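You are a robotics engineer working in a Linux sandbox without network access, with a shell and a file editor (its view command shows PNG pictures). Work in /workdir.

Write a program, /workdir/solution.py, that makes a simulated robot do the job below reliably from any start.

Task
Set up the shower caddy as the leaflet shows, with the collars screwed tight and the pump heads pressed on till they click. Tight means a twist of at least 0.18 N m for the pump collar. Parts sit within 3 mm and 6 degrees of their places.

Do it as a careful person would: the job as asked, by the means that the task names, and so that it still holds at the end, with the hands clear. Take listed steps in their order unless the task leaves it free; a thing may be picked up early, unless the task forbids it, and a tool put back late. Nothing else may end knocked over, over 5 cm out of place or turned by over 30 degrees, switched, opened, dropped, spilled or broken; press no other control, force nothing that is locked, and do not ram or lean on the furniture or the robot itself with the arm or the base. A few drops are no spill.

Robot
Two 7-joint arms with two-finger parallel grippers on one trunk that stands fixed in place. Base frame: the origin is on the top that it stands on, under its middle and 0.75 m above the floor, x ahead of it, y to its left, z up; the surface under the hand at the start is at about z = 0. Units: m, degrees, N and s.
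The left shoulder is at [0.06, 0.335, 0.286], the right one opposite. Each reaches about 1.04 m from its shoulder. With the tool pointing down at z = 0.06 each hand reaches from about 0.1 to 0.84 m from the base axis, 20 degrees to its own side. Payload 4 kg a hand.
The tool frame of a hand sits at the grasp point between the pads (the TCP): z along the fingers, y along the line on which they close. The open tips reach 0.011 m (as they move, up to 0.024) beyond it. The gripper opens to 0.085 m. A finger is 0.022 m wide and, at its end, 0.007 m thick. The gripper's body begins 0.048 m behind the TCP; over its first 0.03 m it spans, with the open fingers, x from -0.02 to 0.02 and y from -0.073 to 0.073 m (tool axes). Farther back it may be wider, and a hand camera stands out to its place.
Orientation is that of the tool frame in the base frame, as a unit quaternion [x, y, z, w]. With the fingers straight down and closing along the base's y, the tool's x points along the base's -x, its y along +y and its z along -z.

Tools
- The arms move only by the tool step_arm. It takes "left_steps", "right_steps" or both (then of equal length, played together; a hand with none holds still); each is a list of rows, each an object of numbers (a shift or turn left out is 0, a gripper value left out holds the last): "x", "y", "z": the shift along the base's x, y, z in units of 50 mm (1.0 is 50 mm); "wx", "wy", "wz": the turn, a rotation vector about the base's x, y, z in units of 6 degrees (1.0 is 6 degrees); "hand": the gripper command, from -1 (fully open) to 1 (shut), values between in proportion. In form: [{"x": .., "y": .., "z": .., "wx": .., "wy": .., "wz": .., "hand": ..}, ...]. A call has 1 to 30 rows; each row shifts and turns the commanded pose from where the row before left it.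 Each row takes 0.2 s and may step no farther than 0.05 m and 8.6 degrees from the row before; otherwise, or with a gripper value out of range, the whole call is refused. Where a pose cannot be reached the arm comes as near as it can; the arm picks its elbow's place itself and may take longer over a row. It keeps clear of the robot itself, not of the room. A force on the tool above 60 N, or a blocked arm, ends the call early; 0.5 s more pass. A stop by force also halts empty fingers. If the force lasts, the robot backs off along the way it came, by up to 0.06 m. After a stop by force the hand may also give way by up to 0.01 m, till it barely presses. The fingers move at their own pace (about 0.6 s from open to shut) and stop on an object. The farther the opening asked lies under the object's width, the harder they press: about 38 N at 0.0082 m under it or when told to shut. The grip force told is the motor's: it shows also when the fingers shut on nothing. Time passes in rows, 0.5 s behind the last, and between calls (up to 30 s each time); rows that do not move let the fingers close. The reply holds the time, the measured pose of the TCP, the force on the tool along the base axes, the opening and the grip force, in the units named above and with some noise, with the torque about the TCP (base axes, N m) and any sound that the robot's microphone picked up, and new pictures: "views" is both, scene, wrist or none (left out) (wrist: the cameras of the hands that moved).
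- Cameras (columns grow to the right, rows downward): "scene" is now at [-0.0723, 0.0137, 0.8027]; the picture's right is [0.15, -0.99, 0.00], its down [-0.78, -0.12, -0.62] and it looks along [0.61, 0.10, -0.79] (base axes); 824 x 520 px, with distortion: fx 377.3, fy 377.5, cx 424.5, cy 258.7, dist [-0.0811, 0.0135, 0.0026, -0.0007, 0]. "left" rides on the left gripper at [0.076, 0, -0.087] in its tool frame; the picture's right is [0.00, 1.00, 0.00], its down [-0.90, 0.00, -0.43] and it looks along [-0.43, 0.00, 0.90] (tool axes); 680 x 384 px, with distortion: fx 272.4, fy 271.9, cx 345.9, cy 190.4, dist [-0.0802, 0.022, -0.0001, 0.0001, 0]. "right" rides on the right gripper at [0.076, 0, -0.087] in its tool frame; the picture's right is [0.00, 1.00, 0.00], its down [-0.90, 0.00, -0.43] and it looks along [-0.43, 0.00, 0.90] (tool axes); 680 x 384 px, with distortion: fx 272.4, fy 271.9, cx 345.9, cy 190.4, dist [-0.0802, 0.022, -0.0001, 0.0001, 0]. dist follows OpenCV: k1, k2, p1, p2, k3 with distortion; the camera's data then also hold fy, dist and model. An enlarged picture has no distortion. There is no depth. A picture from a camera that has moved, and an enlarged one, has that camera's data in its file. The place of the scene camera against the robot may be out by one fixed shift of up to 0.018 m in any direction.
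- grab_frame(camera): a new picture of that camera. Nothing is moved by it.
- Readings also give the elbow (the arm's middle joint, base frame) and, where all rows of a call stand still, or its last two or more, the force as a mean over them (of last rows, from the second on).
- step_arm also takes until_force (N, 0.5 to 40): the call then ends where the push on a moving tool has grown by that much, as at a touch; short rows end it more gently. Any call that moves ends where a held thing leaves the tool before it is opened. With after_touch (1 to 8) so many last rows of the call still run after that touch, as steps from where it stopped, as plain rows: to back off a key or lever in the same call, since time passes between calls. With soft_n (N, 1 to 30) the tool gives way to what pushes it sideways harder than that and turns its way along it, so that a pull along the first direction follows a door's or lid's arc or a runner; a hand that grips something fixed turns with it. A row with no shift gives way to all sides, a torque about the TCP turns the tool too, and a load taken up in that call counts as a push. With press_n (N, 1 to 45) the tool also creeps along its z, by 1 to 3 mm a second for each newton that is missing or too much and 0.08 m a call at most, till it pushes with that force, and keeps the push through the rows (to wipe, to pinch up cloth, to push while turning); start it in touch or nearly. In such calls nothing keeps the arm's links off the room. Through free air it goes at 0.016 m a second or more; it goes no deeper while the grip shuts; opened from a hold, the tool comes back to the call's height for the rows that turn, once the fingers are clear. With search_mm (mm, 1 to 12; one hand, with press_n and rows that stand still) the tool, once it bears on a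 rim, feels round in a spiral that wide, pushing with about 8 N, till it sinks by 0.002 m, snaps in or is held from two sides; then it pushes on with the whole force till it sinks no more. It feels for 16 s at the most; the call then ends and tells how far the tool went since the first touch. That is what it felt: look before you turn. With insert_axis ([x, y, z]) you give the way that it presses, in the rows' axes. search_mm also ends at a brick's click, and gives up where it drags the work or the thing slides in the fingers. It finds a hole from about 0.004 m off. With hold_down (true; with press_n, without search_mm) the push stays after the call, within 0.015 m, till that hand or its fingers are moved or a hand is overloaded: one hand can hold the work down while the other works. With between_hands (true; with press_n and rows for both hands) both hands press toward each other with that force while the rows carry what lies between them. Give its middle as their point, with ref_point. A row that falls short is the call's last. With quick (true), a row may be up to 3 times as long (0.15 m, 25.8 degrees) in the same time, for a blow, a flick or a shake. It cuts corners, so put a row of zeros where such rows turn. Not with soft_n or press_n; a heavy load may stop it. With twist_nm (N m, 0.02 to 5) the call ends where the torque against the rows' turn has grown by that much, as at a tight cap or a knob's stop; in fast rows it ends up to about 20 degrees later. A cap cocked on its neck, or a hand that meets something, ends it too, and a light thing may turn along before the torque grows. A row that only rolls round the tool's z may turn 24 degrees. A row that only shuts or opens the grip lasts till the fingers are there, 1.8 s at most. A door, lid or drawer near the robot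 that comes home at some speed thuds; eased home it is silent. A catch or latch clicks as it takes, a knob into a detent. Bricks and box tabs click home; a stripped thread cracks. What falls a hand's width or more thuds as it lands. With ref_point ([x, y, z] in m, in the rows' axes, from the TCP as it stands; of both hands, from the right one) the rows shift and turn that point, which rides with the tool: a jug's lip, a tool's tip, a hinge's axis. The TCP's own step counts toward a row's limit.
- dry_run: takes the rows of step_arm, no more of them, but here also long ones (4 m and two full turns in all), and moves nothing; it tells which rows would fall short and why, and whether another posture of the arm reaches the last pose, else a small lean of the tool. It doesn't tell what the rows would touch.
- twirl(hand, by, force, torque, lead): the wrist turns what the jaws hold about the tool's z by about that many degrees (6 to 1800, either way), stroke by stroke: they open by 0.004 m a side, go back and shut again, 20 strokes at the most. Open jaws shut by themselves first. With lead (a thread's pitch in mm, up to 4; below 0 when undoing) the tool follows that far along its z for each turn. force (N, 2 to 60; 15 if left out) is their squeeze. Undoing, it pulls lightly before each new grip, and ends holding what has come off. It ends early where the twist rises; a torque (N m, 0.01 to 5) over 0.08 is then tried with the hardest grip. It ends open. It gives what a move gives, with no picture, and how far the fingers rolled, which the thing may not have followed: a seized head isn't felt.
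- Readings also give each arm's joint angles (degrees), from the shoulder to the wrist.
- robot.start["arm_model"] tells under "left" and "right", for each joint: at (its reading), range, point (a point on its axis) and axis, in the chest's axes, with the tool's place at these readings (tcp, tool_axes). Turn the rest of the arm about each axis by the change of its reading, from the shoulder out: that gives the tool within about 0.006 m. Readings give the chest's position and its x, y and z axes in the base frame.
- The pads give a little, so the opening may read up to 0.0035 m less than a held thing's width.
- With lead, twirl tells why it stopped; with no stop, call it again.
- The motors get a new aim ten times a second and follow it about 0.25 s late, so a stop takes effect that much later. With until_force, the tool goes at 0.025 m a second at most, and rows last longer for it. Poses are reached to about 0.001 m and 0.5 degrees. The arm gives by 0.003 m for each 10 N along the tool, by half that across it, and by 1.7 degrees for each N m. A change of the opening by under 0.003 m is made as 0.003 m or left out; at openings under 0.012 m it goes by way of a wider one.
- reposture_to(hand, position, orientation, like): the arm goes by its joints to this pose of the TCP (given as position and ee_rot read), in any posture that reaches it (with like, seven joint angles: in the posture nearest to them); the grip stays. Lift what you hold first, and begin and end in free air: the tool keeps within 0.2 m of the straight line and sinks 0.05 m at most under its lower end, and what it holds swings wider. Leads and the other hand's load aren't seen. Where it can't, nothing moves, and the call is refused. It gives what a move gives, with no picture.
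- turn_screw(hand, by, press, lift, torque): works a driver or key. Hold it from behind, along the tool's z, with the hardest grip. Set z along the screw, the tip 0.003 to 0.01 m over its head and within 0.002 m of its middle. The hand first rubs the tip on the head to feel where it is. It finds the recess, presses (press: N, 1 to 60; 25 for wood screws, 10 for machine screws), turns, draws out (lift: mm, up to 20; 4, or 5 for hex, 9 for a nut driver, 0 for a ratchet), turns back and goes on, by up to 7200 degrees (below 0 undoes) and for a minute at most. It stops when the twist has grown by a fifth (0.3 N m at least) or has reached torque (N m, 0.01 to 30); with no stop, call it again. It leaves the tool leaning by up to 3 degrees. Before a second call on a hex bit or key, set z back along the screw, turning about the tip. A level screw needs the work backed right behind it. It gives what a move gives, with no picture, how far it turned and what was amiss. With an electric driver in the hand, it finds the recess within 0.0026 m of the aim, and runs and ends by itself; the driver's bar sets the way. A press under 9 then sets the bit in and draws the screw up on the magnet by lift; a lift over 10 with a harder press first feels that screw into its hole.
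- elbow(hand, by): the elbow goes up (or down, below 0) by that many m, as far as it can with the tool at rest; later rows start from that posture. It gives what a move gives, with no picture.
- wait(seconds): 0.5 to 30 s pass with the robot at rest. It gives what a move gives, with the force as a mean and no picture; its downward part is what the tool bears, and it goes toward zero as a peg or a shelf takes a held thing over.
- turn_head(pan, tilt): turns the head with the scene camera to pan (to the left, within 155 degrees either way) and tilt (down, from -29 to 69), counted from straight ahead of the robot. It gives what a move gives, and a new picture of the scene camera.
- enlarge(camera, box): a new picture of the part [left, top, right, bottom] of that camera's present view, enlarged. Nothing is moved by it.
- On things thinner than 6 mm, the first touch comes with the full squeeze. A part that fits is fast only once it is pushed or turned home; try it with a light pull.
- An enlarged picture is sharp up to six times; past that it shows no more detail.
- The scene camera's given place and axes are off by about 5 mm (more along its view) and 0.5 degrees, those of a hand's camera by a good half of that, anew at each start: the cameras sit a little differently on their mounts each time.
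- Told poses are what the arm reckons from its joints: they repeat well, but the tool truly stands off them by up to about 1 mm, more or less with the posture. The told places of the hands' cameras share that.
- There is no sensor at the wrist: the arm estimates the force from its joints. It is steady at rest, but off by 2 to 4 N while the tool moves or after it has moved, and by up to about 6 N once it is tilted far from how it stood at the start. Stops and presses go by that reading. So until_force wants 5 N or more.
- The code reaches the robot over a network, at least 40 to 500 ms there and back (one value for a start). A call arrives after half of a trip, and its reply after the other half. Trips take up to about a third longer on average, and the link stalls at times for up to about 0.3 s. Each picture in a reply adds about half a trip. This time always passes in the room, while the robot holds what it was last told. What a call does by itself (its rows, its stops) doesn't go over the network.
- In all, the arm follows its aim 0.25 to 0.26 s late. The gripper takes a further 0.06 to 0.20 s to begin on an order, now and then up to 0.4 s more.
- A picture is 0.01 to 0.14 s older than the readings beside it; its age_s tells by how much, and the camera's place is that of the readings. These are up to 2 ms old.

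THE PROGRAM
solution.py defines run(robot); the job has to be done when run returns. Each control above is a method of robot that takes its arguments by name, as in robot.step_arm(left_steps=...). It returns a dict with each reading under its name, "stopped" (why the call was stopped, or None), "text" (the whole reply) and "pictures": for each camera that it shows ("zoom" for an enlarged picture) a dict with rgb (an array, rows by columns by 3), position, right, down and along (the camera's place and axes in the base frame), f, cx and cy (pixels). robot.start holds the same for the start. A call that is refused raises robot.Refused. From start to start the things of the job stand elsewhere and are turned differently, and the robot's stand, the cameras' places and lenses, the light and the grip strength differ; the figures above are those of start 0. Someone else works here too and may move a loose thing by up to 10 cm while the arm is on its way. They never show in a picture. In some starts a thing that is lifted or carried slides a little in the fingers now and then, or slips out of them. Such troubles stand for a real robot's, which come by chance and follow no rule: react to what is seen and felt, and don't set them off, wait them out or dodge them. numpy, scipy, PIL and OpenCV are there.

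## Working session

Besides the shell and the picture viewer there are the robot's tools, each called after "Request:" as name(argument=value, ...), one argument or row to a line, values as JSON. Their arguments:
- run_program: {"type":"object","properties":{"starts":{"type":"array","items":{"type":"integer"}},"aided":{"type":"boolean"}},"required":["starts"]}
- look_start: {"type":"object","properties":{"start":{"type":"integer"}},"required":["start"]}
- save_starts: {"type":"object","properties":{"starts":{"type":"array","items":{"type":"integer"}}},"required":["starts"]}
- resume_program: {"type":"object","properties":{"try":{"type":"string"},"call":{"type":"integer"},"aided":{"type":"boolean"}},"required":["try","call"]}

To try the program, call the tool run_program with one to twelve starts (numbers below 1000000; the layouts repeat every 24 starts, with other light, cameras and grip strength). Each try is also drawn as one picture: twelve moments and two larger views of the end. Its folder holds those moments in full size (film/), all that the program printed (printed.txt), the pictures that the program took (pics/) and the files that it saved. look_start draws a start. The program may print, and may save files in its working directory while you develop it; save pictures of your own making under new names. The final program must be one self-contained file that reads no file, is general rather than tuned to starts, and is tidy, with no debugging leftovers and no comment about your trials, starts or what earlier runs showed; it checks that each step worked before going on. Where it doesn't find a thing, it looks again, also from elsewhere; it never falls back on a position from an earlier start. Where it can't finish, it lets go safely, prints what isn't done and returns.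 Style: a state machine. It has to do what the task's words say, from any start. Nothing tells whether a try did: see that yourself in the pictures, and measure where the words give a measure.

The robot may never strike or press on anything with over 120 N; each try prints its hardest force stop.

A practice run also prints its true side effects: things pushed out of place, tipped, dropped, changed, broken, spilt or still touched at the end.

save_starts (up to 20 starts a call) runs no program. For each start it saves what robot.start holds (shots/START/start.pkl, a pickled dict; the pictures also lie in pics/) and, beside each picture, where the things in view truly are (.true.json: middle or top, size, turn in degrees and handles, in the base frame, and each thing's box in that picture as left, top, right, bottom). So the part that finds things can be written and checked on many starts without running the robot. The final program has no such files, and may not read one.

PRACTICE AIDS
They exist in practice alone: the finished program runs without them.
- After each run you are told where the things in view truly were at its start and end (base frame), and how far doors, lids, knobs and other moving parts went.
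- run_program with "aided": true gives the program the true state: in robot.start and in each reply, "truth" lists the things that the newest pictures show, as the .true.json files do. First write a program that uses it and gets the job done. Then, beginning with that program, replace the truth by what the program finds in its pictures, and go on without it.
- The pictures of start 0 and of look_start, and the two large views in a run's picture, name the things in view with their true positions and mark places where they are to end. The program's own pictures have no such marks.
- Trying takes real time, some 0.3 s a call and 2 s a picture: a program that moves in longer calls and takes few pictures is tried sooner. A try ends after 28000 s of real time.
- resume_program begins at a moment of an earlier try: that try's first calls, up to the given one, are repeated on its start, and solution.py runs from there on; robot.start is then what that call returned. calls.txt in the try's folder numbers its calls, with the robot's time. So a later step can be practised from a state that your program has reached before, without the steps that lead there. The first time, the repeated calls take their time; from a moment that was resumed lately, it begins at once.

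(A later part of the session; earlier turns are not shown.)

```bash
cd /workdir && cat src/d_search.py src/e_robot.py
```

```text
# ------------------------------------------------------------ finding things

BACKGROUND = frozenset(("table", "wood", "floor", "other"))
RANDOM = np.random.default_rng(0)
UPRIGHT = np.eye(3)[None]
ON_ANY_FACE = np.array([np.eye(3), turn(X, 90), turn(X, -90), turn(Y, 90), turn(Y, -90), turn(X, 180)])


@dataclass(eq=False)
class Thing:
    name: str
    shape: Shape
    rests: np.ndarray = None  # the few ways in which a fixture can stand; a part may lie anyhow
    pose: np.ndarray = None
    sure: bool = False
    last: np.ndarray = None  # where it was when it was lost

    def lose(self):
        self.last, self.pose, self.sure = self.middle, None, False

    @property
    def solids(self):
        return self.shape.solids.moved(self.pose)

    @property
    def middle(self):
        return apply(self.pose, self.shape.middle)


def solids_of(things):
    return sum((thing.solids for thing in things if thing.pose is not None), Solids())


def thinned(rows, count):
    return rows[RANDOM.permutation(len(rows))[:count]].astype(np.float32)


class Surroundings:
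    """The known things as they bear on the search for one more."""

    def __init__(self, shape, others):
        self.doubt = 0.1 if "wood" in shape.colours else 0.5  # how much another part's colour speaks against
        self.solids = solids_of(others)
        self.alike = solids_of(t for t in others if t.shape.colours & shape.colours).grown(2 * MM)
        self.boards = solids_of(t for t in others if "wood" in t.shape.colours)

    def heights(self, points):
        """Height of the table or board under each point."""
        low = self.boards.only(self.boards.poses[:, 2, 3] < 0.01)
        over = low.distances(points * (1, 1, 0) + 0.005 * Z) < 0
        return (over * 2 * low.halves[:, 2:]).max(0, initial=0)

    def awkwardness(self, hulls):
        """How far each set of hull points floats in the air or sinks into table and boards."""
        points = hulls.reshape(-1, 3)
        gap, sunk = (np.minimum(solids.near(points, 0.01).distances(points).min(0, initial=1), points[:, 2])
                     .reshape(len(hulls), -1).min(1) for solids in (self.solids, self.boards))
        return np.clip(gap - 2 * MM, 0, 0.02) + np.maximum(-sunk - 1.5 * MM, 0)


class Patch:
    """A square cut of one view round a place, holding what speaks for a shape at two levels of blur."""
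    SIZE = 128

    def __init__(self, view, shape, around, middle, radius):
        along, distance = unit(middle - view.eye), norm(middle - view.eye)
        right = unit(np.cross(view.pose[:3, 1], along))
        pose = frame(view.eye, np.c_[right, np.cross(along, right), along])
        self.back, self.focal = inverse(pose), self.SIZE / 2 * distance / radius
        ticks = (np.arange(self.SIZE) + 0.5 - self.SIZE / 2) / self.focal
        rays = np.stack([*np.meshgrid(ticks, ticks), np.ones((self.SIZE,) * 2)], -1)
        points = apply(pose, rays * distance)
        pixels, depths = view.project(points)
        inside = view.contains(pixels) & (depths > 0.5 * distance)
        coarse = points[::2, ::2].reshape(-1, 3)

        def first_hit(solids):
            apart = norm(np.cross(solids.poses[:, :3, 3] - view.eye, along)) - norm(solids.halves)
            hits = solids.only(apart < 2 * radius).entries(view.eye, coarse).min(0, initial=9)
            return np.kron(hits.reshape(self.SIZE // 2, -1), np.ones((2, 2))) * distance

        def cut(image):
            width = 2 * int(view.focal[0] / self.focal / 2 + 0.3) + 1
            return sample(cv2.blur(image, (width, width)) if width > 1 else image, pixels).astype(np.float32)

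        depth = np.where(inside, first_hit(around.solids + view.robot) + 4 * MM, 0)
        depth[[0, -1]] = depth[:, [0, -1]] = 0
        colour = cut(view.chance(shape.colours))
        ground = cut(view.chance(BACKGROUND - shape.colours))
        region = colour - ground - around.doubt * (1 - colour - ground)
        explained = first_hit(around.alike) < 8 * distance
        region = np.minimum(region, np.where(explained, -0.1, 1))
        layers = np.dstack([np.log(cut(view.rgb) + 25), 0.4 * colour])
        layers = cv2.GaussianBlur(layers, (0, 0), 0.6)
        gx, gy = (cv2.Sobel(layers, -1, *order) / 8 for order in ((1, 0), (0, 1)))
        grain = np.dstack([(gx * gx - gy * gy).sum(2), (2 * gx * gy).sum(2)])
        grain *= (np.where(explained, 0.3, 1) / (norm(grain) + 0.06 ** 2)).astype(np.float32)[..., None]
        self.depth = depth.astype(np.float32).ravel()
        self.regions = [cv2.GaussianBlur(region, (0, 0), s).astype(np.float32).ravel() for s in (2.5, 0.8)]
        self.grains = [(cv2.GaussianBlur(grain, (0, 0), s) * gain).reshape(-1, 2).T.copy()
                       for s, gain in ((3, 1.5), (1, 1))]
        self.share = (depth > distance - radius)[32:96, 32:96].mean()

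    def look_up(self, x, y, z):
        """Index of each point's pixel and whether the point shows there."""
        scale = np.float32(self.focal) / np.maximum(z, 0.01)
        column, row = (np.clip(c * scale + self.SIZE / 2, 0, self.SIZE - 1).astype(np.int32) for c in (x, y))
        index = row * self.SIZE + column
        return index, z < self.depth[index]

    def tally(self, poses, skin, edges, level):
        """For each pose: colour evidence, area in view, edge evidence and edges in view."""
        local = (self.back @ poses).astype(np.float32)
        rows, origin = np.moveaxis(local[:, :3, :3], 1, 0), local[:, :3, 3].T[..., None]
        eye = inverse(local)[:, :3, 3].astype(np.float32)

        def lean(points, normals):
            return eye @ normals.T - (points * normals).sum(1)

        x, y, z = rows @ skin[:, :3].T + origin
        index, shows = self.look_up(x, y, z)
        area = np.maximum(lean(skin[:, :3], skin[:, 3:6]), 0) / np.sqrt(x * x + y * y + z * z) * skin[:, 6]
        area *= shows / np.maximum(area.sum(1, keepdims=True), skin[:, 6].sum() / 4)
        colour = (area * self.regions[level][index]).sum(1)
        barrel = ~edges[:, 6:9].any(1)
        points = edges[:, :3] + 0.75 * edges[:, 12:13] * (edges[:, 6:9] + edges[:, 9:12])
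        x, y, z = rows @ points.T + origin
        tx, ty = rows[:2] @ edges[:, 3:6].T
        length = np.sqrt(tx * tx + ty * ty) + 1e-6
        tx, ty, swell = tx / length, ty / length, edges[:, 12] * barrel
        index, shows = self.look_up(x - swell * ty, y + swell * tx, z - 2 * swell)
        seen = shows * length * (barrel | (lean(points, edges[:, 6:9]) > 0) | (lean(points, edges[:, 9:12]) > 0))
        even, odd = self.grains[level]
        edge = (seen * (even[index] * (ty * ty - tx * tx) - odd[index] * 2 * tx * ty)).sum(1)
        whole = 0.55 * len(edges)
        return np.array([colour, area.sum(1), edge / whole, seen.sum(1) / whole])


@dataclass
class Finding:
    pose: np.ndarray
    score: float
    colour: float  # from -1 to 1: how well the colour fits where the thing shows
    edge: float  # from 0 to 1: how well its edges show
    seen: float  # in how many whole views it shows
    support: float = 0.0  # from 0 to 1: how well the edges fit at full resolution

    @property
    def merit(self):
        return self.score * self.support


def best_views(views, around, middle, radius, count=4):
    """The few views that show a place largest and least hidden, from different sides."""
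    probes = middle + 0.5 * radius * np.vstack([np.eye(3), -np.eye(3)[:2]])
    worth = np.zeros(len(views))
    for i, view in enumerate(views):
        shown = view.contains(view.project(probes)[0])
        if shown.any():
            shown &= ~(around.solids + view.robot).hide(view.eye, probes)
            worth[i] = shown.mean() ** 2 * min(view.focal[0] * radius / norm(view.eye - middle), 50)
    sights, chosen = np.array([view.eye for view in views]) - middle, []
    while len(chosen) < count and worth.max() > 0:
        chosen.append(worth.argmax())
        worth *= np.minimum(0.1 + angle_between(sights, sights[chosen[-1]]) / 30, 1)
        worth[chosen] = 0
    return [views[i] for i in chosen]


class Search:
    """Hill climbing over many guesses of one thing's pose near a place."""
    ROUNDS = ((50, 10, 0.16, 0), (24, 16, 0.1, 0), (14, 24, 0.07, 0), (10, 32, 0.04, 1), (6, 40, 0.025, 1),
              (3, 50, 0.012, 1))  # guesses kept, tries for each, step size, level of sharpness

    def __init__(self, thing, views, around, middle, spread):
        self.thing, self.shape, self.around = thing, thing.shape, around
        self.middle, self.spread = middle, spread
        self.views = best_views(views, around, middle, self.shape.radius)
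        patches = (Patch(view, self.shape, around, middle, 1.15 * self.shape.radius + 1.5 * spread)
                   for view in self.views)
        self.patches = [patch for patch in patches if patch.share > 0.1]
        self.skin, self.edges = thinned(self.shape.skin, 150), thinned(self.shape.edges, 260)
        self.hull = self.shape.hull[ConvexHull(self.shape.hull).vertices]

    def tally(self, poses, level):
        return sum((patch.tally(poses, self.skin, self.edges, level) for patch in self.patches),
                   np.zeros((4, len(poses))))

    def scores(self, poses, level):
        colour, _, edge, _ = self.tally(poses, level)
        score = (self.shape.trust * colour + 1.5 * edge) / max(len(self.patches), 1) ** 0.5
        if self.thing.rests is None:
            score += 0.12 * poses[:, 2, 2] - self.around.awkwardness(apply(poses, self.hull)) / 0.02
        return score

    def guesses(self, count):
        if self.thing.rests is None:
            rests = ON_ANY_FACE[np.maximum(RANDOM.integers(-4, 6, count), 0)]
            tilts = RANDOM.normal(size=(count, 3)) * RANDOM.choice([0, 0, 0.2, 0.2, 0.5], (count, 1))
            rests = rotation_of(tilts) @ rests
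        else:
            rests = self.thing.rests[RANDOM.integers(len(self.thing.rests), size=count)]
        poses = frame(rotation=turn(Z, RANDOM.uniform(0, 360, count)) @ rests)
        middles = self.middle + RANDOM.normal(size=(count, 3)) * self.spread / 2
        poses[:, :3, 3] = middles - spin(poses, self.shape.middle)
        floor = 0
        if self.thing.rests is None:
            floor = self.around.heights(middles) * RANDOM.choice([0, 1, 1], count)
            aloft = self.middle[2] - self.shape.radius > 0.012 or len(self.around.solids.near(self.middle[None], 0.02))
            lowest = apply(poses, self.hull)[..., 2].min(1)
            floor = np.where(aloft & (RANDOM.random(count) < 0.3), np.maximum(lowest, 0), floor)
            poses[:, 2, 3] += floor - lowest
        else:
            poses[:, 2, 3] -= apply(poses, self.hull)[..., 2].min(1) - self.hull[:, 2].min()
        return poses

    def varied(self, poses, tries, size):
        steps = RANDOM.normal(size=(len(poses), tries, 6)) * size * RANDOM.uniform(0.3, 1.3, (len(poses), tries, 1))
        steps[:, 0] = 0
        steps[..., :3] *= 0.7 * self.shape.radius
        if self.thing.rests is None:
            steps[:, ::2, 2:5] = 0
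        else:
            steps[..., 2:5] = 0
        centre = frame(self.shape.middle)
        return nudged((poses @ centre)[:, None], steps) @ inverse(centre)

    def best(self, known=()):
        poses = np.concatenate([self.guesses(1500), np.reshape(known, (-1, 4, 4))])
        scores = self.scores(poses, 0)
        scores[1500:] = np.inf
        body = frame(self.shape.solids.poses[0, :3, 3])
        flips = body @ frame(rotation=turn(np.eye(3), np.full(3, 180))) @ inverse(body)
        for keep, tries, size, level in self.ROUNDS:
            poses = poses[np.argsort(-scores)[:keep]]
            if keep == 10:
                poses = np.concatenate([poses, poses[0] @ flips[0 if self.thing.rests is None else 2:]])
            tried = self.varied(poses, tries, size)
            scores = self.scores(tried.reshape(-1, 4, 4), level).reshape(-1, tries)
            poses, scores = tried[np.arange(len(tried)), scores.argmax(1)], scores.max(1)
        return self.judge(poses[scores.argmax()])

    def judge(self, pose):
        colour, area, edge, edges = self.tally(pose[None], 1)[:, 0]
        return Finding(pose, self.scores(pose[None], 1)[0], colour / (area + 0.05), edge / (edges + 0.05), area)

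    def laid_flat(self, pose):
        """The pose set down on its nearest face, if it is close to that."""
        up = np.round(pose[2, :3])
        if angle_between(up, pose[2, :3]) > 9:
            return None
        body = frame(self.shape.middle)
        flat = nudged(pose @ body, np.r_[0, 0, 0, np.cross(pose[:3, :3] @ up, Z)]) @ inverse(body)
        hull = apply(flat, self.hull)
        drop = hull[:, 2].min() - self.around.heights(hull.mean(0)[None])[0]
        flat = shifted(flat, -drop * Z)
        return flat if abs(drop) < 5 * MM and self.around.awkwardness(apply(flat, self.hull)[None]) == 0 else None

    def fitted(self, pose, level):
        """Fit the edges at full resolution and judge the outcome; level keeps height and tilt."""
        size, solids = max(self.shape.radius / 0.06, 1), self.around.solids
        doubt = (4 * size, 4 * size, 0.002, 0.001, 0.001, 6) if level else (4 * size, 4 * size, 3 * size, 6, 6, 8)
        reaches = size * np.array([4, 2.5, 1.5, 1.2])
        finding = self.judge(refine(self.shape, pose, self.views, solids, doubt, reaches, axes=np.eye(3)))
        finding.support, _ = edge_support(self.shape, finding.pose, self.views, solids, 0.6 * size)
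        return finding

    def polished(self, pose):
        finding = self.fitted(pose, self.thing.rests is not None and pose[2, 2] > 0.99)
        flat = self.laid_flat(finding.pose) if self.thing.rests is None else None
        flat = flat is not None and self.fitted(flat, True)
        return flat if flat and flat.support > 0.8 * finding.support else finding


class Table:
    """The outline of the table top, from a picture that shows it whole."""

    def __init__(self, view):
        mask = cv2.morphologyEx((view.chance(["table"]) > 0.6).astype(np.uint8), cv2.MORPH_OPEN, np.ones((7, 7)))
        patches = cv2.findContours(mask, cv2.RETR_EXTERNAL, cv2.CHAIN_APPROX_SIMPLE)[0]
        largest = max(map(cv2.contourArea, patches))
        rays = view.rays(np.vstack([p[:, 0] for p in patches if cv2.contourArea(p) > 0.03 * largest]).astype(float))
        rays = rays[rays[:, 2] < -0.2]
        self.sides = ConvexHull((view.eye - rays * view.eye[2] / rays[:, 2:])[:, :2]).equations

    def inset(self, points):
        """How far each point lies inside the outline."""
        return -(points[..., :2] @ self.sides[:, :2].T + self.sides[:, 2]).max(-1)


def likely_places(thing, views, around, table, count):
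    """Places where the views agree on the thing's colour and no known thing explains it."""
    shape = thing.shape
    size = np.sqrt(shape.skin[:, 6].sum() / 4) * MM
    step = np.clip(size / 4, 0.006, 0.02)
    heights = [shape.middle[2]] if thing.rests is not None else np.arange(0.012, 0.03 + shape.radius, 0.018)
    grid = np.stack(np.meshgrid(np.arange(0.05, 1.1, step), np.arange(-0.85, 0.75, step), heights), -1).reshape(-1, 3)
    grid = grid[table.inset(grid) > (-0.04 if thing.rests is None else 0.03)]
    evidence, inside = np.zeros((2, len(views), len(grid)), np.float32)
    for i, view in enumerate(views):
        pixels, depths = view.project(grid)
        inside[i] = shown = view.contains(pixels)
        if shown.any():
            width = int(np.clip(0.6 * size * view.focal[0] / np.median(depths[shown]), 2, 150))
            x, y = pixels[shown].astype(int).T
            evidence[i, shown] = cv2.blur(view.chance(shape.colours), (width, width))[y, x]
    keep = ((evidence - 0.25) * inside).max(0) > 0
    keep &= evidence.sum(0) > 0.12 * inside.sum(0)
    grid, evidence, inside = grid[keep], evidence[:, keep], inside[:, keep] > 0
    votes = np.zeros(len(grid))
    for view, seen, shown in zip(views, evidence, inside):
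        for some in np.array_split(np.flatnonzero(shown), shown.sum() // 1000 + 1):
            some = some[np.isinf(around.alike.entries(view.eye, grid[some]).min(0, initial=np.inf))]
            some = some[~(around.solids + view.robot).hide(view.eye, grid[some])]
            votes[some] += seen[some] - 0.2
    places = []
    while len(places) < count and votes.max(initial=0) > 0.1:
        places.append(grid[votes.argmax()])
        votes[norm(grid - places[-1]) < np.clip(0.8 * shape.radius, 0.025, 0.09)] = 0
    return places


def find(thing, views, others, table, count=4):
    """The best finding of the thing anywhere in the views, or None."""
    around = Surroundings(thing.shape, others)
    spread = max(0.25 * thing.shape.radius, 0.008)
    searches = (Search(thing, views, around, place, spread)
                for place in likely_places(thing, views, around, table, count))
    rough = sorted(((search.best(), search) for search in searches), key=lambda pair: -pair[0].score)
    findings = [search.polished(finding.pose) for finding, search in rough[:3]
                if finding.score >= rough[0][0].score * 0.6]
    return max(findings, key=lambda finding: finding.merit, default=None)


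# ---------------------------------------------------------- driving the robot

DOWN = np.diag([1.0, -1.0, -1.0])  # fingers down, hand camera on the side away from the robot
POST = Solids(frame((0, 0, 0.4)), (0.065, 0.065, 0.4), [True])


class Setback(Exception):
    """A step did not work; the state machine looks again and tries anew."""


def rod(start, end, radius):
    along = unit(end - start)
    across = unit(np.cross(along, (0.3, 0.5, 0.1)))
    pose = frame((start + end) / 2, np.c_[across, np.cross(along, across), along])
    return Solids(pose, (radius, radius, norm(end - start) / 2 + 0.7 * radius), [True])


def hand_command(opening):
    return float(np.clip(1 - 2 * opening / OPEN, -1, 1))


class Arm:
    """One arm with its gripper and hand camera, and its latest readings."""

    def __init__(self, name, robot):
        self.name, self.robot = name, robot
        self.load = None  # the thing in the fingers
        self.hold = None  # its pose in the tool frame
        self.read(robot.start)
        self.kinematics = Kinematics(name, robot.start, self.tool)
        self.home = frame((0.40, 0.46 * self.kinematics.side, 0.41), DOWN)
        self.camera = Camera()
        self.lens = View(robot.start["pictures"][name], self.camera)
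        self.told_mount = inverse(self.tool) @ self.lens.told

    def read(self, reply):
        value = {key[len(self.name) + 1:]: np.array(v) for key, v in reply.items() if key.startswith(self.name + "_")}
        self.tool = frame(value["position"], Rotation.from_quat(value["ee_rot"]).as_matrix())
        self.width = float(np.clip(value["width"], 0, OPEN))
        self.force, self.moment = value["ft_force"], value["moment"]
        self.joints, self.elbow = value["joint angles"], value["elbow"]

    @property
    def opening(self):
        return round(self.width, 3)

    @property
    def mount(self):
        return self.told_mount @ self.camera.mount

    def solids_at(self, tool, elbow):
        return (hand_shape(self.opening).solids.moved(tool) + rod(self.kinematics.shoulder, elbow, 0.06)
                + rod(elbow, self.kinematics.wrist(tool), 0.055))

    @property
    def solids(self):
        return self.solids_at(self.tool, self.elbow)

    def call(self, control, **arguments):
        reply = getattr(self.robot, control)(**arguments)
        self.read(reply)
        if self.load:
            self.load.pose = self.tool @ self.hold
        return reply

    def step(self, rows, **options):
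        """Play rows, in as many calls as it takes, till one is stopped."""
        for first in range(0, len(rows), 30):
            reply = self.call("step_arm", **{self.name + "_steps": rows[first:first + 30]}, **options)
            if reply["stopped"]:
                break
        return reply

    def follow(self, poses, opening=None, settle=1):
        """Move through free air; anything that stops the move is a setback."""
        rows = as_rows(self.tool, poses) + [{} for _ in range(settle)]
        if opening is not None:
            rows[0]["hand"] = hand_command(opening)
        reply = self.step(rows)
        if reply["stopped"]:
            raise Setback(f"the {self.name} arm was stopped: {reply['stopped']}")

    def straight(self, goal, stride=0.03, **options):
        self.follow(paced(self.tool, goal, stride=stride), **options)

    def error(self, goal):
        """How far the tool is off a pose, counting a degree as two millimetres."""
        twist = difference(goal, self.tool)
        return norm(twist[:3]) + 2 * MM * np.degrees(norm(twist[3:]))

    def settle_at(self, goal, tolerance=0.4 * MM):
        for _ in range(3):
            if self.error(goal) > tolerance:
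                self.straight(goal)

    def feel(self, way, careful, force=6):
        """Go along way, the last careful metres slowly, till something is met. True if it was met."""
        length = norm(way)
        strides = [np.diff(np.linspace(0, part, int(np.ceil(part / pace)) + 1))
                   for part, pace in ((max(length - careful, 0), 5 * MM), (min(length, careful), 2 * MM))]
        rows = [dict(zip("xyz", (unit(way) * stride / 0.05).tolist())) for stride in np.concatenate(strides)]
        return bool(self.step(rows, until_force=force)["stopped"])

    def grip(self, opening):
        self.step([{"hand": hand_command(opening)}, {}])

    def raise_elbow(self):
        sunk = self.kinematics.elbows(self.tool)[2] - self.elbow[2]
        if sunk > 0.02:
            self.call("elbow", hand=self.name, by=float(sunk))

    def reposture(self, goal):
        """Go by the joints, into the posture that the plans count on."""
        self.call("reposture_to", hand=self.name, position=goal[:3, 3].tolist(),
                  orientation=Rotation.from_matrix(goal[:3, :3]).as_quat().tolist(),
                  like=self.kinematics.solve(goal)[0].tolist())

    def box_round(self, points):
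        """The part of the hand camera's picture that shows the points, or None."""
        self.lens.told = self.tool @ self.told_mount
        pixels, _ = self.lens.project(points)
        low, high = np.maximum(pixels.min(0), 0), np.minimum(pixels.max(0), self.lens.size)
        if (high - low).min() < 4:
            return None
        half = np.maximum((high - low) / 2 + 3, self.lens.size / 11)
        middle = np.clip((low + high) / 2, np.minimum(half, self.lens.size / 2),
                         np.maximum(self.lens.size - half, self.lens.size / 2))
        return np.r_[np.maximum(middle - half, 0), np.minimum(middle + half, self.lens.size)].astype(int).tolist()


class Rig:
    """Both arms and the head."""

    def __init__(self, robot):
        self.robot = robot
        self.arms = [Arm(name, robot) for name in ("left", "right")]
        self.scene = Camera()

    def other(self, arm):
        return self.arms[arm is self.arms[0]]

    @property
    def solids(self):
        trunk = Solids(frame((0, 0, 0.15)), (0.065, 0.065, 0.15), [True])
        return (self.arms[0].solids + self.arms[1].solids + trunk).grown(MM)

    def overview(self):
        return View(self.robot.turn_head(pan=0, tilt=56)["pictures"]["scene"], self.scene, self.solids)

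    def shoot(self, arm, points=None):
        """A picture from a hand camera, enlarged round the points if there are any."""
        box = None if points is None else arm.box_round(points)
        if box is None:
            picture = self.robot.grab_frame(camera=arm.name)["pictures"][arm.name]
        else:
            picture = self.robot.enlarge(camera=arm.name, box=box)["pictures"]["zoom"]
        return View(picture, arm.camera, self.solids)


def dome(middle, radius):
    """Points on the upper half of a sphere."""
    directions = np.array(list(itertools.product((-1, 0, 1), (-1, 0, 1), (0, 1))), float)
    return middle + radius * unit(directions)
```

```bash
cd /workdir && cat src/f_planning.py src/g_world.py
```

```text
# ------------------------------------------------------------------ planning

BACK_OFF = 0.075  # the straight way along the fingers before a grasp and after letting go
LEANS = (0, 8, 16, 24, 33, 42, 51, 60, 70, 80, 90, 100, 112, 125, 138)
TIGHTEST = 0.6  # the least share of the room that each part of the hand should have


def yawed(count):
    return frame(rotation=turn(Z, np.arange(count) * 360 / count))


def backed(tools, by=BACK_OFF):
    return shifted(tools, -np.asarray(by)[..., None] * tools[..., :3, 2])


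def raised(tools, by):
    return shifted(tools, np.asarray(by)[..., None] * Z)


@dataclass
class Grip:
    """One way to hold a part: the tool's pose in the part's frame."""
    tool: np.ndarray
    width: float
    cost: float


def grips(point, width, yaws, reach, spots, cost=0.0):
    """Grips about a point (mm), leaning up to reach degrees; spots: (across, from the tip, cost) on the pad."""
    leans = sorted({sign * lean for lean in LEANS for sign in (-1, 1) if lean <= reach})
    return [Grip(frame(np.array(point) * MM, turn(Z, yaw) @ DOWN @ turn(Y, lean))
                 @ at(across, 0, inset - tip_reach(width * MM) / MM), width * MM, cost + extra + abs(lean) / 60)
            for yaw, lean, (across, inset, extra) in itertools.product(yaws, leans, spots)]


@dataclass
class Kind:
    """How one kind of part is handled."""
    name: str
    shape: Shape
    symmetries: np.ndarray
    grips: list
    lift: float = 0.035  # straight up, to get it out of any holder

    def __post_init__(self):
        body = self.shape.hollow or self.shape.solids
        clouds = {width: hand_points(round(width + MM, 3)) for width in {grip.width for grip in self.grips}}
        self.grips = [grip for grip in self.grips
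                      if (body.distances(apply(grip.tool, clouds[grip.width][0])).min(0)
                          > 0.6 * clouds[grip.width][1] - 0.7 * MM).all()]


def corners(inset, cost):
    return [(across, inset, cost) for across in (-5.5, 5.5)]


def make_kinds():
    """The kinds of parts by name; bottles and plates have one for each colour."""
    low_spots = [(0, 7, 0), (0, 4.5, 0.4), (0, 2.5, 0.9)] + corners(4, 0.7)
    deep_spots = [(0, 14, 0), (0, 4, 0.8), (0, -8, 2)]
    kinds = [
        Kind("tube", tube_shape(), yawed(24),
             grips((0, 0, 12), 14, [0], 138, [(0, 8, 0), (0, 5, 0.3)] + corners(5, 0.6)), lift=0.115),
        Kind("collar", collar_shape(), yawed(24), grips((0, 0, 9.5), 33.6, [0], 100, low_spots + corners(1, 1.5))),
        Kind("head", head_shape(), yawed(1),
             grips((0, 0, 17), 24, [0, 180], 100, [(0, 12, 0), (0, 7, 0.4)])
             + grips((0, 0, 17), 24, [-25, 25, 155, 205], 42, [(0, 12, 0)], 0.5)),
        Kind("dish", dish_shape(), yawed(2),
             sum((grips((0, y, 17), 58, [90], 60, low_spots, abs(y) / 25) for y in (-25, -12, 0, 12, 25)), [])
             + grips((0, 40.5, 16), 4, [0, 180], 51, low_spots, 2.5)),
        Kind("grid", grid_shape(), yawed(2),
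             sum((grips((0, y, 12.5), 57.7, [90], 60, [(0, 4, 0), (0, 2.5, 0.6)] + corners(3, 0.5) + corners(1, 1.2),
                        abs(y) / 25) for y in (-25, -12, 0, 12, 25)), [])),
        Kind("soap", soap_shape(), np.concatenate([yawed(2), yawed(2) @ at(z=22) @ frame(rotation=DOWN)]),
             grips((0, 0, 11), 44, [90], 100, low_spots) + grips((0, 0, 11), 70, [0], 100, low_spots, 0.8)),
        Kind("brush", brush_shape(), yawed(2),
             grips((0, 0, 74), 32, [0], 138, [(0, 10, 0), (0, 5, 0.4), (0, 0, 1)])
             + grips((0, 0, 45), 32, [0], 138, [(0, 4, 1)]) + grips((0, 0, 83), 11, [90], 100, [(0, 5, 0)], 1.5)),
    ]
    for colour in ORDER:
        kinds.append(Kind(colour + " bottle", bottle_shape(colour), yawed(4), sum(
            (grips((0, 0, z), 50, [0], 138, deep_spots, cost)
             for z, cost in ((76, 0), (84, 0.5), (62, 0.3), (45, 0.6), (20, 1.2))), [])
            + grips((0, 0, 105), 25.2, [0, 22, 45, 68], 100, [(0, 7, 0)] + corners(6, 0), 2)))
        kinds.append(Kind(colour + " plate", plate_shape(colour), yawed(2),
                          grips((0, 0, 25), 50, [90], 100, [(0, 8, 0), (0, 4, 0.6), (0, 1.5, 2)] + corners(7, 0.4))))
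    return {kind.name: kind for kind in kinds}


class Space:
    """Clearance checks of one arm against fixed solids and the table."""

    def __init__(self, arm, solids):
        self.kinematics, self.solids = arm.kinematics, solids

    def gaps(self, tools, points):
        """Distances from anything of points that ride with the tool, poses by points."""
        flat = apply(tools, points).reshape(-1, 3)
        gaps = flat[:, 2].copy()
        extents = np.einsum("nij,nj->ni", np.abs(self.solids.poses[:, :3, :3]), self.solids.halves) + 0.03
        lows, highs = self.solids.poses[:, :3, 3] - extents, self.solids.poses[:, :3, 3] + extents
        near = ((lows < flat.max(0)) & (highs > flat.min(0))).all(1)
        for group in (near & (highs[:, 2] < 0.09), near & (highs[:, 2] >= 0.09)):
            if group.any():
                close = ((flat > lows[group].min(0)) & (flat < highs[group].max(0))).all(1)
                gaps[close] = np.minimum(gaps[close], self.solids.only(group).distances(flat[close]).min(0))
        return gaps.reshape(len(tools), -1)

    def arm_gaps(self, tools, elbows=None):
        points = self.kinematics.link_points(tools, self.kinematics.elbows(tools) if elbows is None else elbows)
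        flat = points.reshape(-1, 3)
        gaps = np.minimum(self.solids.distances(flat).min(0, initial=1), flat[:, 2])
        return gaps.reshape(len(tools), -1).min(1) - 0.055

    def room(self, tools, opening):
        """The least room over the poses, as a share of what is needed; the first is tried alone, to fail fast."""
        points, needs = hand_points(opening)
        room = (self.gaps(tools[:1], points) / needs).min()
        if room > TIGHTEST:
            room = min(room, (self.gaps(tools, points) / needs).min(), self.arm_gaps(tools[[0, -1]]).min() / 0.015)
        return room


def posture_cost(kinematics, tools):
    """Zero for easy poses, rising toward the joints' limits; inf beyond them."""
    joints, margin = kinematics.solve(tools)
    cost = np.exp(-np.maximum(margin, 0) / 8) + np.abs(joints[..., 6]) / 400 + 0.4 * np.exp(-(joints[..., 5] / 15) ** 2)
    return np.where(margin > 0, cost + np.maximum(angle_between(tools[..., :3, 2], -Z) - 20, 0) / 50, np.inf)


@dataclass
class Station:
    """A place to take or leave a part: the tool's pose there, the part's, and the opening to come or go with."""
    tool: np.ndarray
    part: np.ndarray
    opening: float
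    cost: float


@dataclass(order=True)
class Plan:
    cost: float
    arm: Arm = field(compare=False)
    part: Thing = field(compare=False)
    grip: Grip = field(compare=False)
    take: Station = field(compare=False)
    leave: Station = field(compare=False)


class Stations:
    """All the tool poses for some grips on a part at some poses, where it has to travel straight up by rise."""

    def __init__(self, space, choices, poses, rise):
        self.space, self.choices, self.poses, self.rise = space, choices, poses, rise
        self.tools = poses @ np.array([grip.tool for grip in choices])[:, None]
        self.bounds = sum(posture_cost(space.kinematics, tools) for tools in
                          (self.tools, backed(self.tools), raised(self.tools, rise))) / 3
        self.best = functools.lru_cache(maxsize=None)(self.cheapest)

    def cheapest(self, index):
        """The cheapest station that is clear, for one grip."""
        width, best = self.choices[index].width, None
        for i in np.argsort(self.bounds[index]):
            tool, bound = self.tools[index, i], self.bounds[index, i]
            if np.isinf(bound) or best and bound > best.cost - 0.2:
                break
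            shut = self.space.room(raised(tool, np.linspace(0, self.rise, 4)), round(width, 3))
            for extra, cost in ((0.016, 0), (0.009, 0.4), (0.005, 1.3)) if shut > TIGHTEST else ():
                opening = round(min(width + extra, OPEN), 3)
                room = min(shut, self.space.room(backed(tool, np.array([0, 0.01, 0.025, 0.045, 0.075])), opening))
                cost += bound + 2.5 * np.exp(1.8 * (TIGHTEST - room)) if room > TIGHTEST else np.inf
                if cost < (best.cost if best else np.inf):
                    best = Station(tool, self.poses[i], opening, cost)
                if room > 0.9 * min(shut, 2):
                    break
        return best


def transfers(arm, part, takes, leaves, whim=0.0, extra=0.0):
    """Plans for one arm to move a part between two sets of stations, cheapest first; whim varies the order."""
    costs = np.array([grip.cost for grip in takes.choices])
    costs = costs + extra + whim * RANDOM.exponential(size=len(costs))
    bounds = costs + takes.bounds.min(1) + leaves.bounds.min(1)
    ready = []
    for index in np.argsort(bounds)[:np.isfinite(bounds).sum()]:
        while ready and ready[0].cost < bounds[index] + 0.4:
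            yield heapq.heappop(ready)
        take = takes.best(index)
        leave = take and leaves.best(index)
        if leave:
            cost = costs[index] + take.cost + leave.cost
            heapq.heappush(ready, Plan(cost, arm, part, takes.choices[index], take, leave))
    yield from sorted(ready)


def dense(start, end, extra_turns=0):
    """Close poses along a straight move."""
    length, angle = sweep(start, end, extra_turns, np.ones(1))[1]
    return sweep(start, end, extra_turns, np.linspace(0, 1, int(length / 0.014 + angle / 6) + 2))[0]


@dataclass
class Route:
    poses: np.ndarray  # one for each row
    joints: np.ndarray  # at its end


def plan_route(space, start, joints, goal, opening, load=np.zeros((0, 3)), tries=40):
    """A clear way between two poses, as low and direct as can be found; else None."""
    points, needs = hand_points(opening, coarse=True)
    points, needs = np.vstack([points, load]), np.r_[needs, np.full(len(load), 2 * MM)]
    ends = np.array([start, goal])
    spare = np.minimum(np.minimum((space.gaps(ends, points) - needs).min(1), space.arm_gaps(ends)), 0.015)

    def leg(first, joints, last):
        if norm(difference(first, last)) < 1e-4:
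            return Route(np.zeros((0, 4, 4)), joints)
        for extra_turns in (0, -np.sign(joints[6]) * space.kinematics.side):
            tools = dense(first, last, extra_turns)
            away = np.array([norm(apply(tools, points[::40]) - apply(end, points[::40])).mean(1) for end in ends])
            wanted = np.minimum((spare[:, None] - 2 * MM + 0.15 * away).min(0), 0.015)
            if len(tools) > 80 or any(((space.gaps(tools[i:i + 8], points) - needs).min(1) < wanted[i:i + 8]).any()
                                      for i in range(0, len(tools), 8)):
                return None
            tracked = space.kinematics.track(joints, tools)
            if tracked:
                clear = (space.arm_gaps(tools, tracked[1]) > wanted).all()
                return Route(paced(first, last, extra_turns), tracked[0]) if clear else None
        return None

    def up_to(pose, height):
        return raised(pose, max(height - pose[2, 3], 0))

    def detours():
        yield []
        for height in np.arange(min(start[2, 3], goal[2, 3]) + 0.02, 0.46, 0.03):
            yield [up_to(start, height), up_to(goal, height)]
        for _ in range(tries):
            vias = [up_to(backed(end, RANDOM.uniform(0, 0.1)), RANDOM.uniform(0.1, 0.4)) for end in ends]
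            middle = (start[:3, 3] + goal[:3, 3]) / 2 + RANDOM.normal(size=3) * 0.08
            level = frame(middle, turn(Z, RANDOM.uniform(0, 360)) @ DOWN)
            yield vias[:1] + [up_to(level, RANDOM.uniform(0.15, 0.4))] * int(RANDOM.integers(2)) + vias[1:]

    for vias in detours():
        stops, legs = [start, *vias, goal], [Route(np.zeros((0, 4, 4)), joints)]
        for first, last in zip(stops, stops[1:]):
            legs.append(leg(first, legs[-1].joints, last))
            if legs[-1] is None:
                break
        else:
            return Route(np.concatenate([route.poses for route in legs]), legs[-1].joints)
    return None


def rehearse(space, plan, kind, entry):
    """Whether the arm gets through the whole plan from where it is."""
    arm, take, leave = plan.arm, plan.take.tool, plan.leave.tool
    with_part = Space(arm, space.solids + kind.shape.solids.moved(plan.take.part))
    way = plan_route(with_part, arm.tool, arm.joints, backed(take), plan.take.opening)
    lifted = way and space.kinematics.track(
        way.joints, np.concatenate([dense(backed(take), take), dense(take, raised(take, kind.lift))]))
    way = lifted and plan_route(space, raised(take, kind.lift), lifted[0], raised(leave, entry),
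                                round(plan.grip.width, 3), apply(inverse(plan.grip.tool), kind.shape.cloud))
    return bool(way and space.kinematics.track(
        way.joints, np.concatenate([dense(raised(leave, entry), leave), dense(leave, backed(leave))])))


def viewpoints(arm, space, hiders, middle, probes, distance, slants, taken=(), variety=0.0):
    """Tool poses for a look at some points, best first, with their costs. taken: camera poses of earlier looks."""
    angles = np.array(list(itertools.product(range(0, 360, 20), slants, range(0, 360, 60))), float)
    rotations = turn(Z, angles[:, 0]) @ turn(Y, 180 - angles[:, 1]) @ turn(Z, angles[:, 2])
    cameras = frame(middle - distance * rotations[..., 2], rotations @ turn(X, -8))
    tools = cameras @ inverse(arm.mount)
    cost = posture_cost(arm.kinematics, tools) + norm(tools[:, :3, 3] - arm.tool[:3, 3])
    cost += np.abs(arm.kinematics.solve(tools)[0][:, 6] - arm.joints[6]) / 200
    for pose in taken:
        cost += 4 * np.exp(-(angle_between(middle - cameras[:, :3, 3], middle - pose[:3, 3]) / 25) ** 2)
        cost += variety * np.exp(-(angle_between(cameras[:, :3, 0], pose[:3, 0]) / 70) ** 2)
    cost += np.repeat([8 * hiders.hide(eye, probes).mean() for eye in cameras[::6, :3, 3]], 6)
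    points, needs = hand_points(arm.opening, coarse=True)
    for i in np.argsort(cost)[:np.isfinite(cost).sum()]:
        if min((space.gaps(tools[i, None], points) - needs).min(), space.arm_gaps(tools[i, None])[0]) > 0.012:
            yield cost[i], arm, tools[i]


# -------------------------------------------------- what is known of the table

CEILING = Solids(frame((0.5, 0, 0.135)), (0.9, 0.9, 0.135), [False])  # over all things, till the tall ones are known
SURE = 0.42  # the edge support from which a finding is believed


def levelled(pose, height):
    return frame(np.r_[pose[:2, 3], height], turn(Z, heading(pose[:3, 0])))


class World:
    """The things on the table, and the ways and looks that keep them known."""

    def __init__(self, rig, parts):
        self.rig, self.parts = rig, parts
        self.caddy = Thing("caddy", caddy_shape(), UPRIGHT)
        self.rack = Thing("rack", rack_shape(), UPRIGHT)
        self.tray = Thing("tray", tray_shape(stocked=True), UPRIGHT)
        self.leaflet = Thing("leaflet", leaflet_shape(), np.array([np.eye(3), turn(Y, -101.7)]))
        self.tub = Thing("tub", tub_shape(), UPRIGHT)
        self.fixtures = [self.caddy, self.rack, self.tray, self.leaflet, self.tub]
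        self.placed = []  # the parts that ride with the caddy
        self.views = []  # pictures taken since anything was last moved
        self.unknown, self.table = CEILING, None

    def others(self, *things):
        return [thing for thing in self.fixtures + self.parts if thing.pose is not None and thing not in things]

    def space(self, arm, *without):
        other = self.rig.other(arm)
        parked = other.solids_at(other.home, other.kinematics.elbows(other.home))
        return Space(arm, solids_of(self.others(*without)) + self.unknown + POST + parked)

    def move_caddy(self, pose):
        for part in self.placed:
            part.pose = pose @ inverse(self.caddy.pose) @ part.pose
        self.caddy.pose = pose

    def park(self, arm):
        if arm.error(arm.home) > 0.02:
            if not self.travel(arm, arm.home, tries=200):
                raise Setback(f"the {arm.name} arm has no clear way back")
            if np.abs(arm.joints - arm.kinematics.solve(arm.home)[0]).max() > 25:
                arm.reposture(arm.home)

    def travel(self, arm, goal, opening=None, tries=40):
        """Go to a pose round all known things, with the other arm out of the way. False if there is no way."""
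        if goal is not arm.home:
            self.park(self.rig.other(arm))
        arm.raise_elbow()
        load = apply(arm.hold, arm.load.shape.cloud) if arm.load else np.zeros((0, 3))
        route = plan_route(self.space(arm, arm.load), arm.tool, arm.joints, goal, opening or arm.opening, load, tries)
        if route:
            arm.follow(route.poses, opening)
        return bool(route)

    def look(self, middle, radius, distance, slants, arms=None, probes=None, variety=0.0, ignore=()):
        """Add a picture of a place from a new side."""
        probes = dome(middle, 0.4 * radius) if probes is None else probes
        taken = [view.pose for view in self.views if norm(view.eye - middle) < 1.3 * distance
                 and view.contains(view.project(probes)[0]).mean() > 0.7]
        hiders = solids_of(self.others(*ignore)) + POST
        options = (viewpoints(arm, self.space(arm, arm.load), hiders, middle, probes, distance, slants, taken, variety)
                   for arm in arms or [arm for arm in self.rig.arms if arm.load] or self.rig.arms)
        for _, arm, tool in itertools.islice(heapq.merge(*options, key=lambda option: option[0]), 8):
            if self.travel(arm, tool, None if arm.load else OPEN, tries=10):
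                self.views.append(self.rig.shoot(arm, dome(middle, radius)))
                return

    def place_fixture(self, thing, views, count):
        finding = find(thing, views, self.others(thing), self.table, count)
        if finding is None:
            raise Setback(f"the {thing.name} is not to be seen")
        thing.pose = finding.pose

    def calibrate(self, views, **options):
        flat = self.fixtures[:3]
        for thing, pose in zip(flat, calibrate([(t.shape, t.pose) for t in flat], views, Solids(), **options)):
            thing.pose = pose

    def survey_fixtures(self):
        """Find the caddy, the boards and what else stands about, and correct the cameras' mounts by them."""
        rig, flat = self.rig, self.fixtures[:3]
        for thing in self.fixtures:
            thing.pose = None
        self.views, overview = [], rig.overview()
        rig.scene.balance([overview])
        self.table = Table(overview)
        for thing in flat:
            self.place_fixture(thing, [overview], 5)
        rough = [thing.middle * (1, 1, 0) + 0.03 * Z for thing in flat]
        first_guess = self.caddy.pose
        for arm, board in zip(rig.arms, sorted(rough[1:], key=lambda place: -place[1])):
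            for place, slants in ((rough[0], (3, 12, 22)), (board, (3, 12, 22)), (board, (25, 33)), (board, (25, 33))):
                self.look(place, 0.17, 0.48, slants, [arm], ignore=flat)
            arm.camera.balance([view for view in self.views if view.camera is arm.camera])
        for thing in flat:
            thing.pose = None
        for thing in flat:
            self.place_fixture(thing, self.views, 4)
        self.calibrate(self.views)
        rig.scene.mount[:3, 3] += overview.told[:3, :3].T @ (self.caddy.pose - first_guess)[:3, 3]
        self.calibrate(self.views + [overview], reaches=(16, 12, 8, 5, 3))
        self.table = Table(overview)
        for thing in (self.leaflet, self.tub):
            self.place_fixture(thing, self.views + [overview], 8)
        self.unknown = Solids(frame((0.5, 0, 0.08)), (0.9, 0.9, 0.08), [False])
        for arm in rig.arms[::-1]:
            for _ in range(3):
                self.look(self.caddy.middle, 0.17, 0.32, (10, 22, 33), [arm], variety=3, ignore=flat)
        self.calibrate(self.views)
        self.tray.shape = tray_shape()

    def survey_parts(self):
        """Note where the parts are: those with holders by their holders, the others by their looks."""
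        holders = {"tube": [self.rack.pose @ at(0, y, 116) for y in (-75, 0, 75)],
                   "head": [self.rack.pose @ at(125, y, 22) for y in (-75, 0, 75)]}
        slots = [self.tray.pose @ at(0, y, 4, 90) for y in (-75, 0, 75)]
        for part in self.parts:
            if part.name in holders:
                part.pose, part.sure = holders[part.name].pop(), True
            elif part.name.endswith("plate"):
                around = Surroundings(part.shape, self.others())
                findings = [Search(part, self.views, around, apply(slot, part.shape.middle), 0.005).judge(slot)
                            for slot in slots]
                part.pose, part.sure = max(findings, key=lambda finding: finding.colour).pose, True
        for part in sorted(self.parts, key=lambda part: (part.name == "collar", -part.shape.radius)):
            if part.pose is None:
                self.note(part, find(part, self.views, self.others(), self.table, 6 if part.name == "collar" else 3))
        self.unknown = Solids()

    def note(self, part, finding):
        plausible = finding is not None and finding.support > 0.2 and finding.colour > 0
        part.pose = finding.pose if plausible else None
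        part.sure = plausible and finding.support > SURE

    def examine(self, part):
        """Look at a supposed part closely from two sides, and find its pose anew."""
        middle, radius = part.middle, part.shape.radius
        for slants in ((3, 12, 22, 33), (22, 33, 45)):
            self.look(middle, 1.3 * radius + 0.015, 0.22 + radius, slants, ignore=[part])
        search = Search(part, self.views, Surroundings(part.shape, self.others(part)), middle, max(0.25 * radius, 0.008))
        self.note(part, max((search.polished(search.best(known).pose) for known in ([part.pose], [], [])),
                            key=lambda finding: finding.merit))

    def unseen(self, hints):
        """Points of the table that no picture shows, with how likely a lost part is to lie at each."""
        grid = np.array(list(itertools.product(spaced(0.05, 1.0, 0.02), spaced(-0.8, 0.8, 0.02), [0.02])))
        solids = solids_of(self.others()) + POST
        grid = grid[(self.table.inset(grid) > 0) & (solids.distances(grid).min(0) > 0.005)]
        worth = np.max([np.exp(-norm((grid - hint)[:, :2]) / 0.12) for hint in hints], 0)
        for view in self.views:
            pixels, depths = view.project(grid)
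            shown = view.contains(pixels, 10) & (view.focal[0] / depths > 600)
            shown[shown] = ~(solids + view.robot).hide(view.eye, grid[shown])
            worth[shown] *= 0.1
        return grid, worth

    def seek(self, part, hints, looks=10):
        """Look for a part that is missing or doubtful, first near the hints, then wherever nothing has been seen."""
        tried = []
        for _ in range(looks):
            if part.pose is not None and all(norm(part.middle - place) > 0.02 for place in tried):
                tried.append(part.middle)
                self.examine(part)
                if part.sure:
                    return
            part.pose = None
            grid, worth = self.unseen(hints)
            near = norm(grid[:, None] - grid[np.argsort(-worth)[:150]]) < 0.11
            best = near[:, (worth @ near).argmax()]
            probes = grid[RANDOM.choice(np.flatnonzero(best), 40, p=worth[best] / worth[best].sum())]
            self.look(probes.mean(0), 0.14, 0.38, (3, 15, 28, 42), probes=probes)
            self.note(part, find(part, self.views, self.others(), self.table, 6))
        part.pose = None
        raise Setback(f"the {part.name} is not to be found")

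    def sight(self, thing, view, doubt, reaches=(4, 2.5, 1.5, 1.2), axes=None):
        """Fit a thing to one picture, starting from where it should be."""
        around = Surroundings(thing.shape, self.others(thing))
        pose = refine(thing.shape, thing.pose, [view], around.solids, doubt, reaches, axes)
        finding = Search(thing, [view], around, apply(pose, thing.shape.middle), 0.002).judge(pose)
        finding.support, _ = edge_support(thing.shape, pose, [view], around.solids)
        return finding
```

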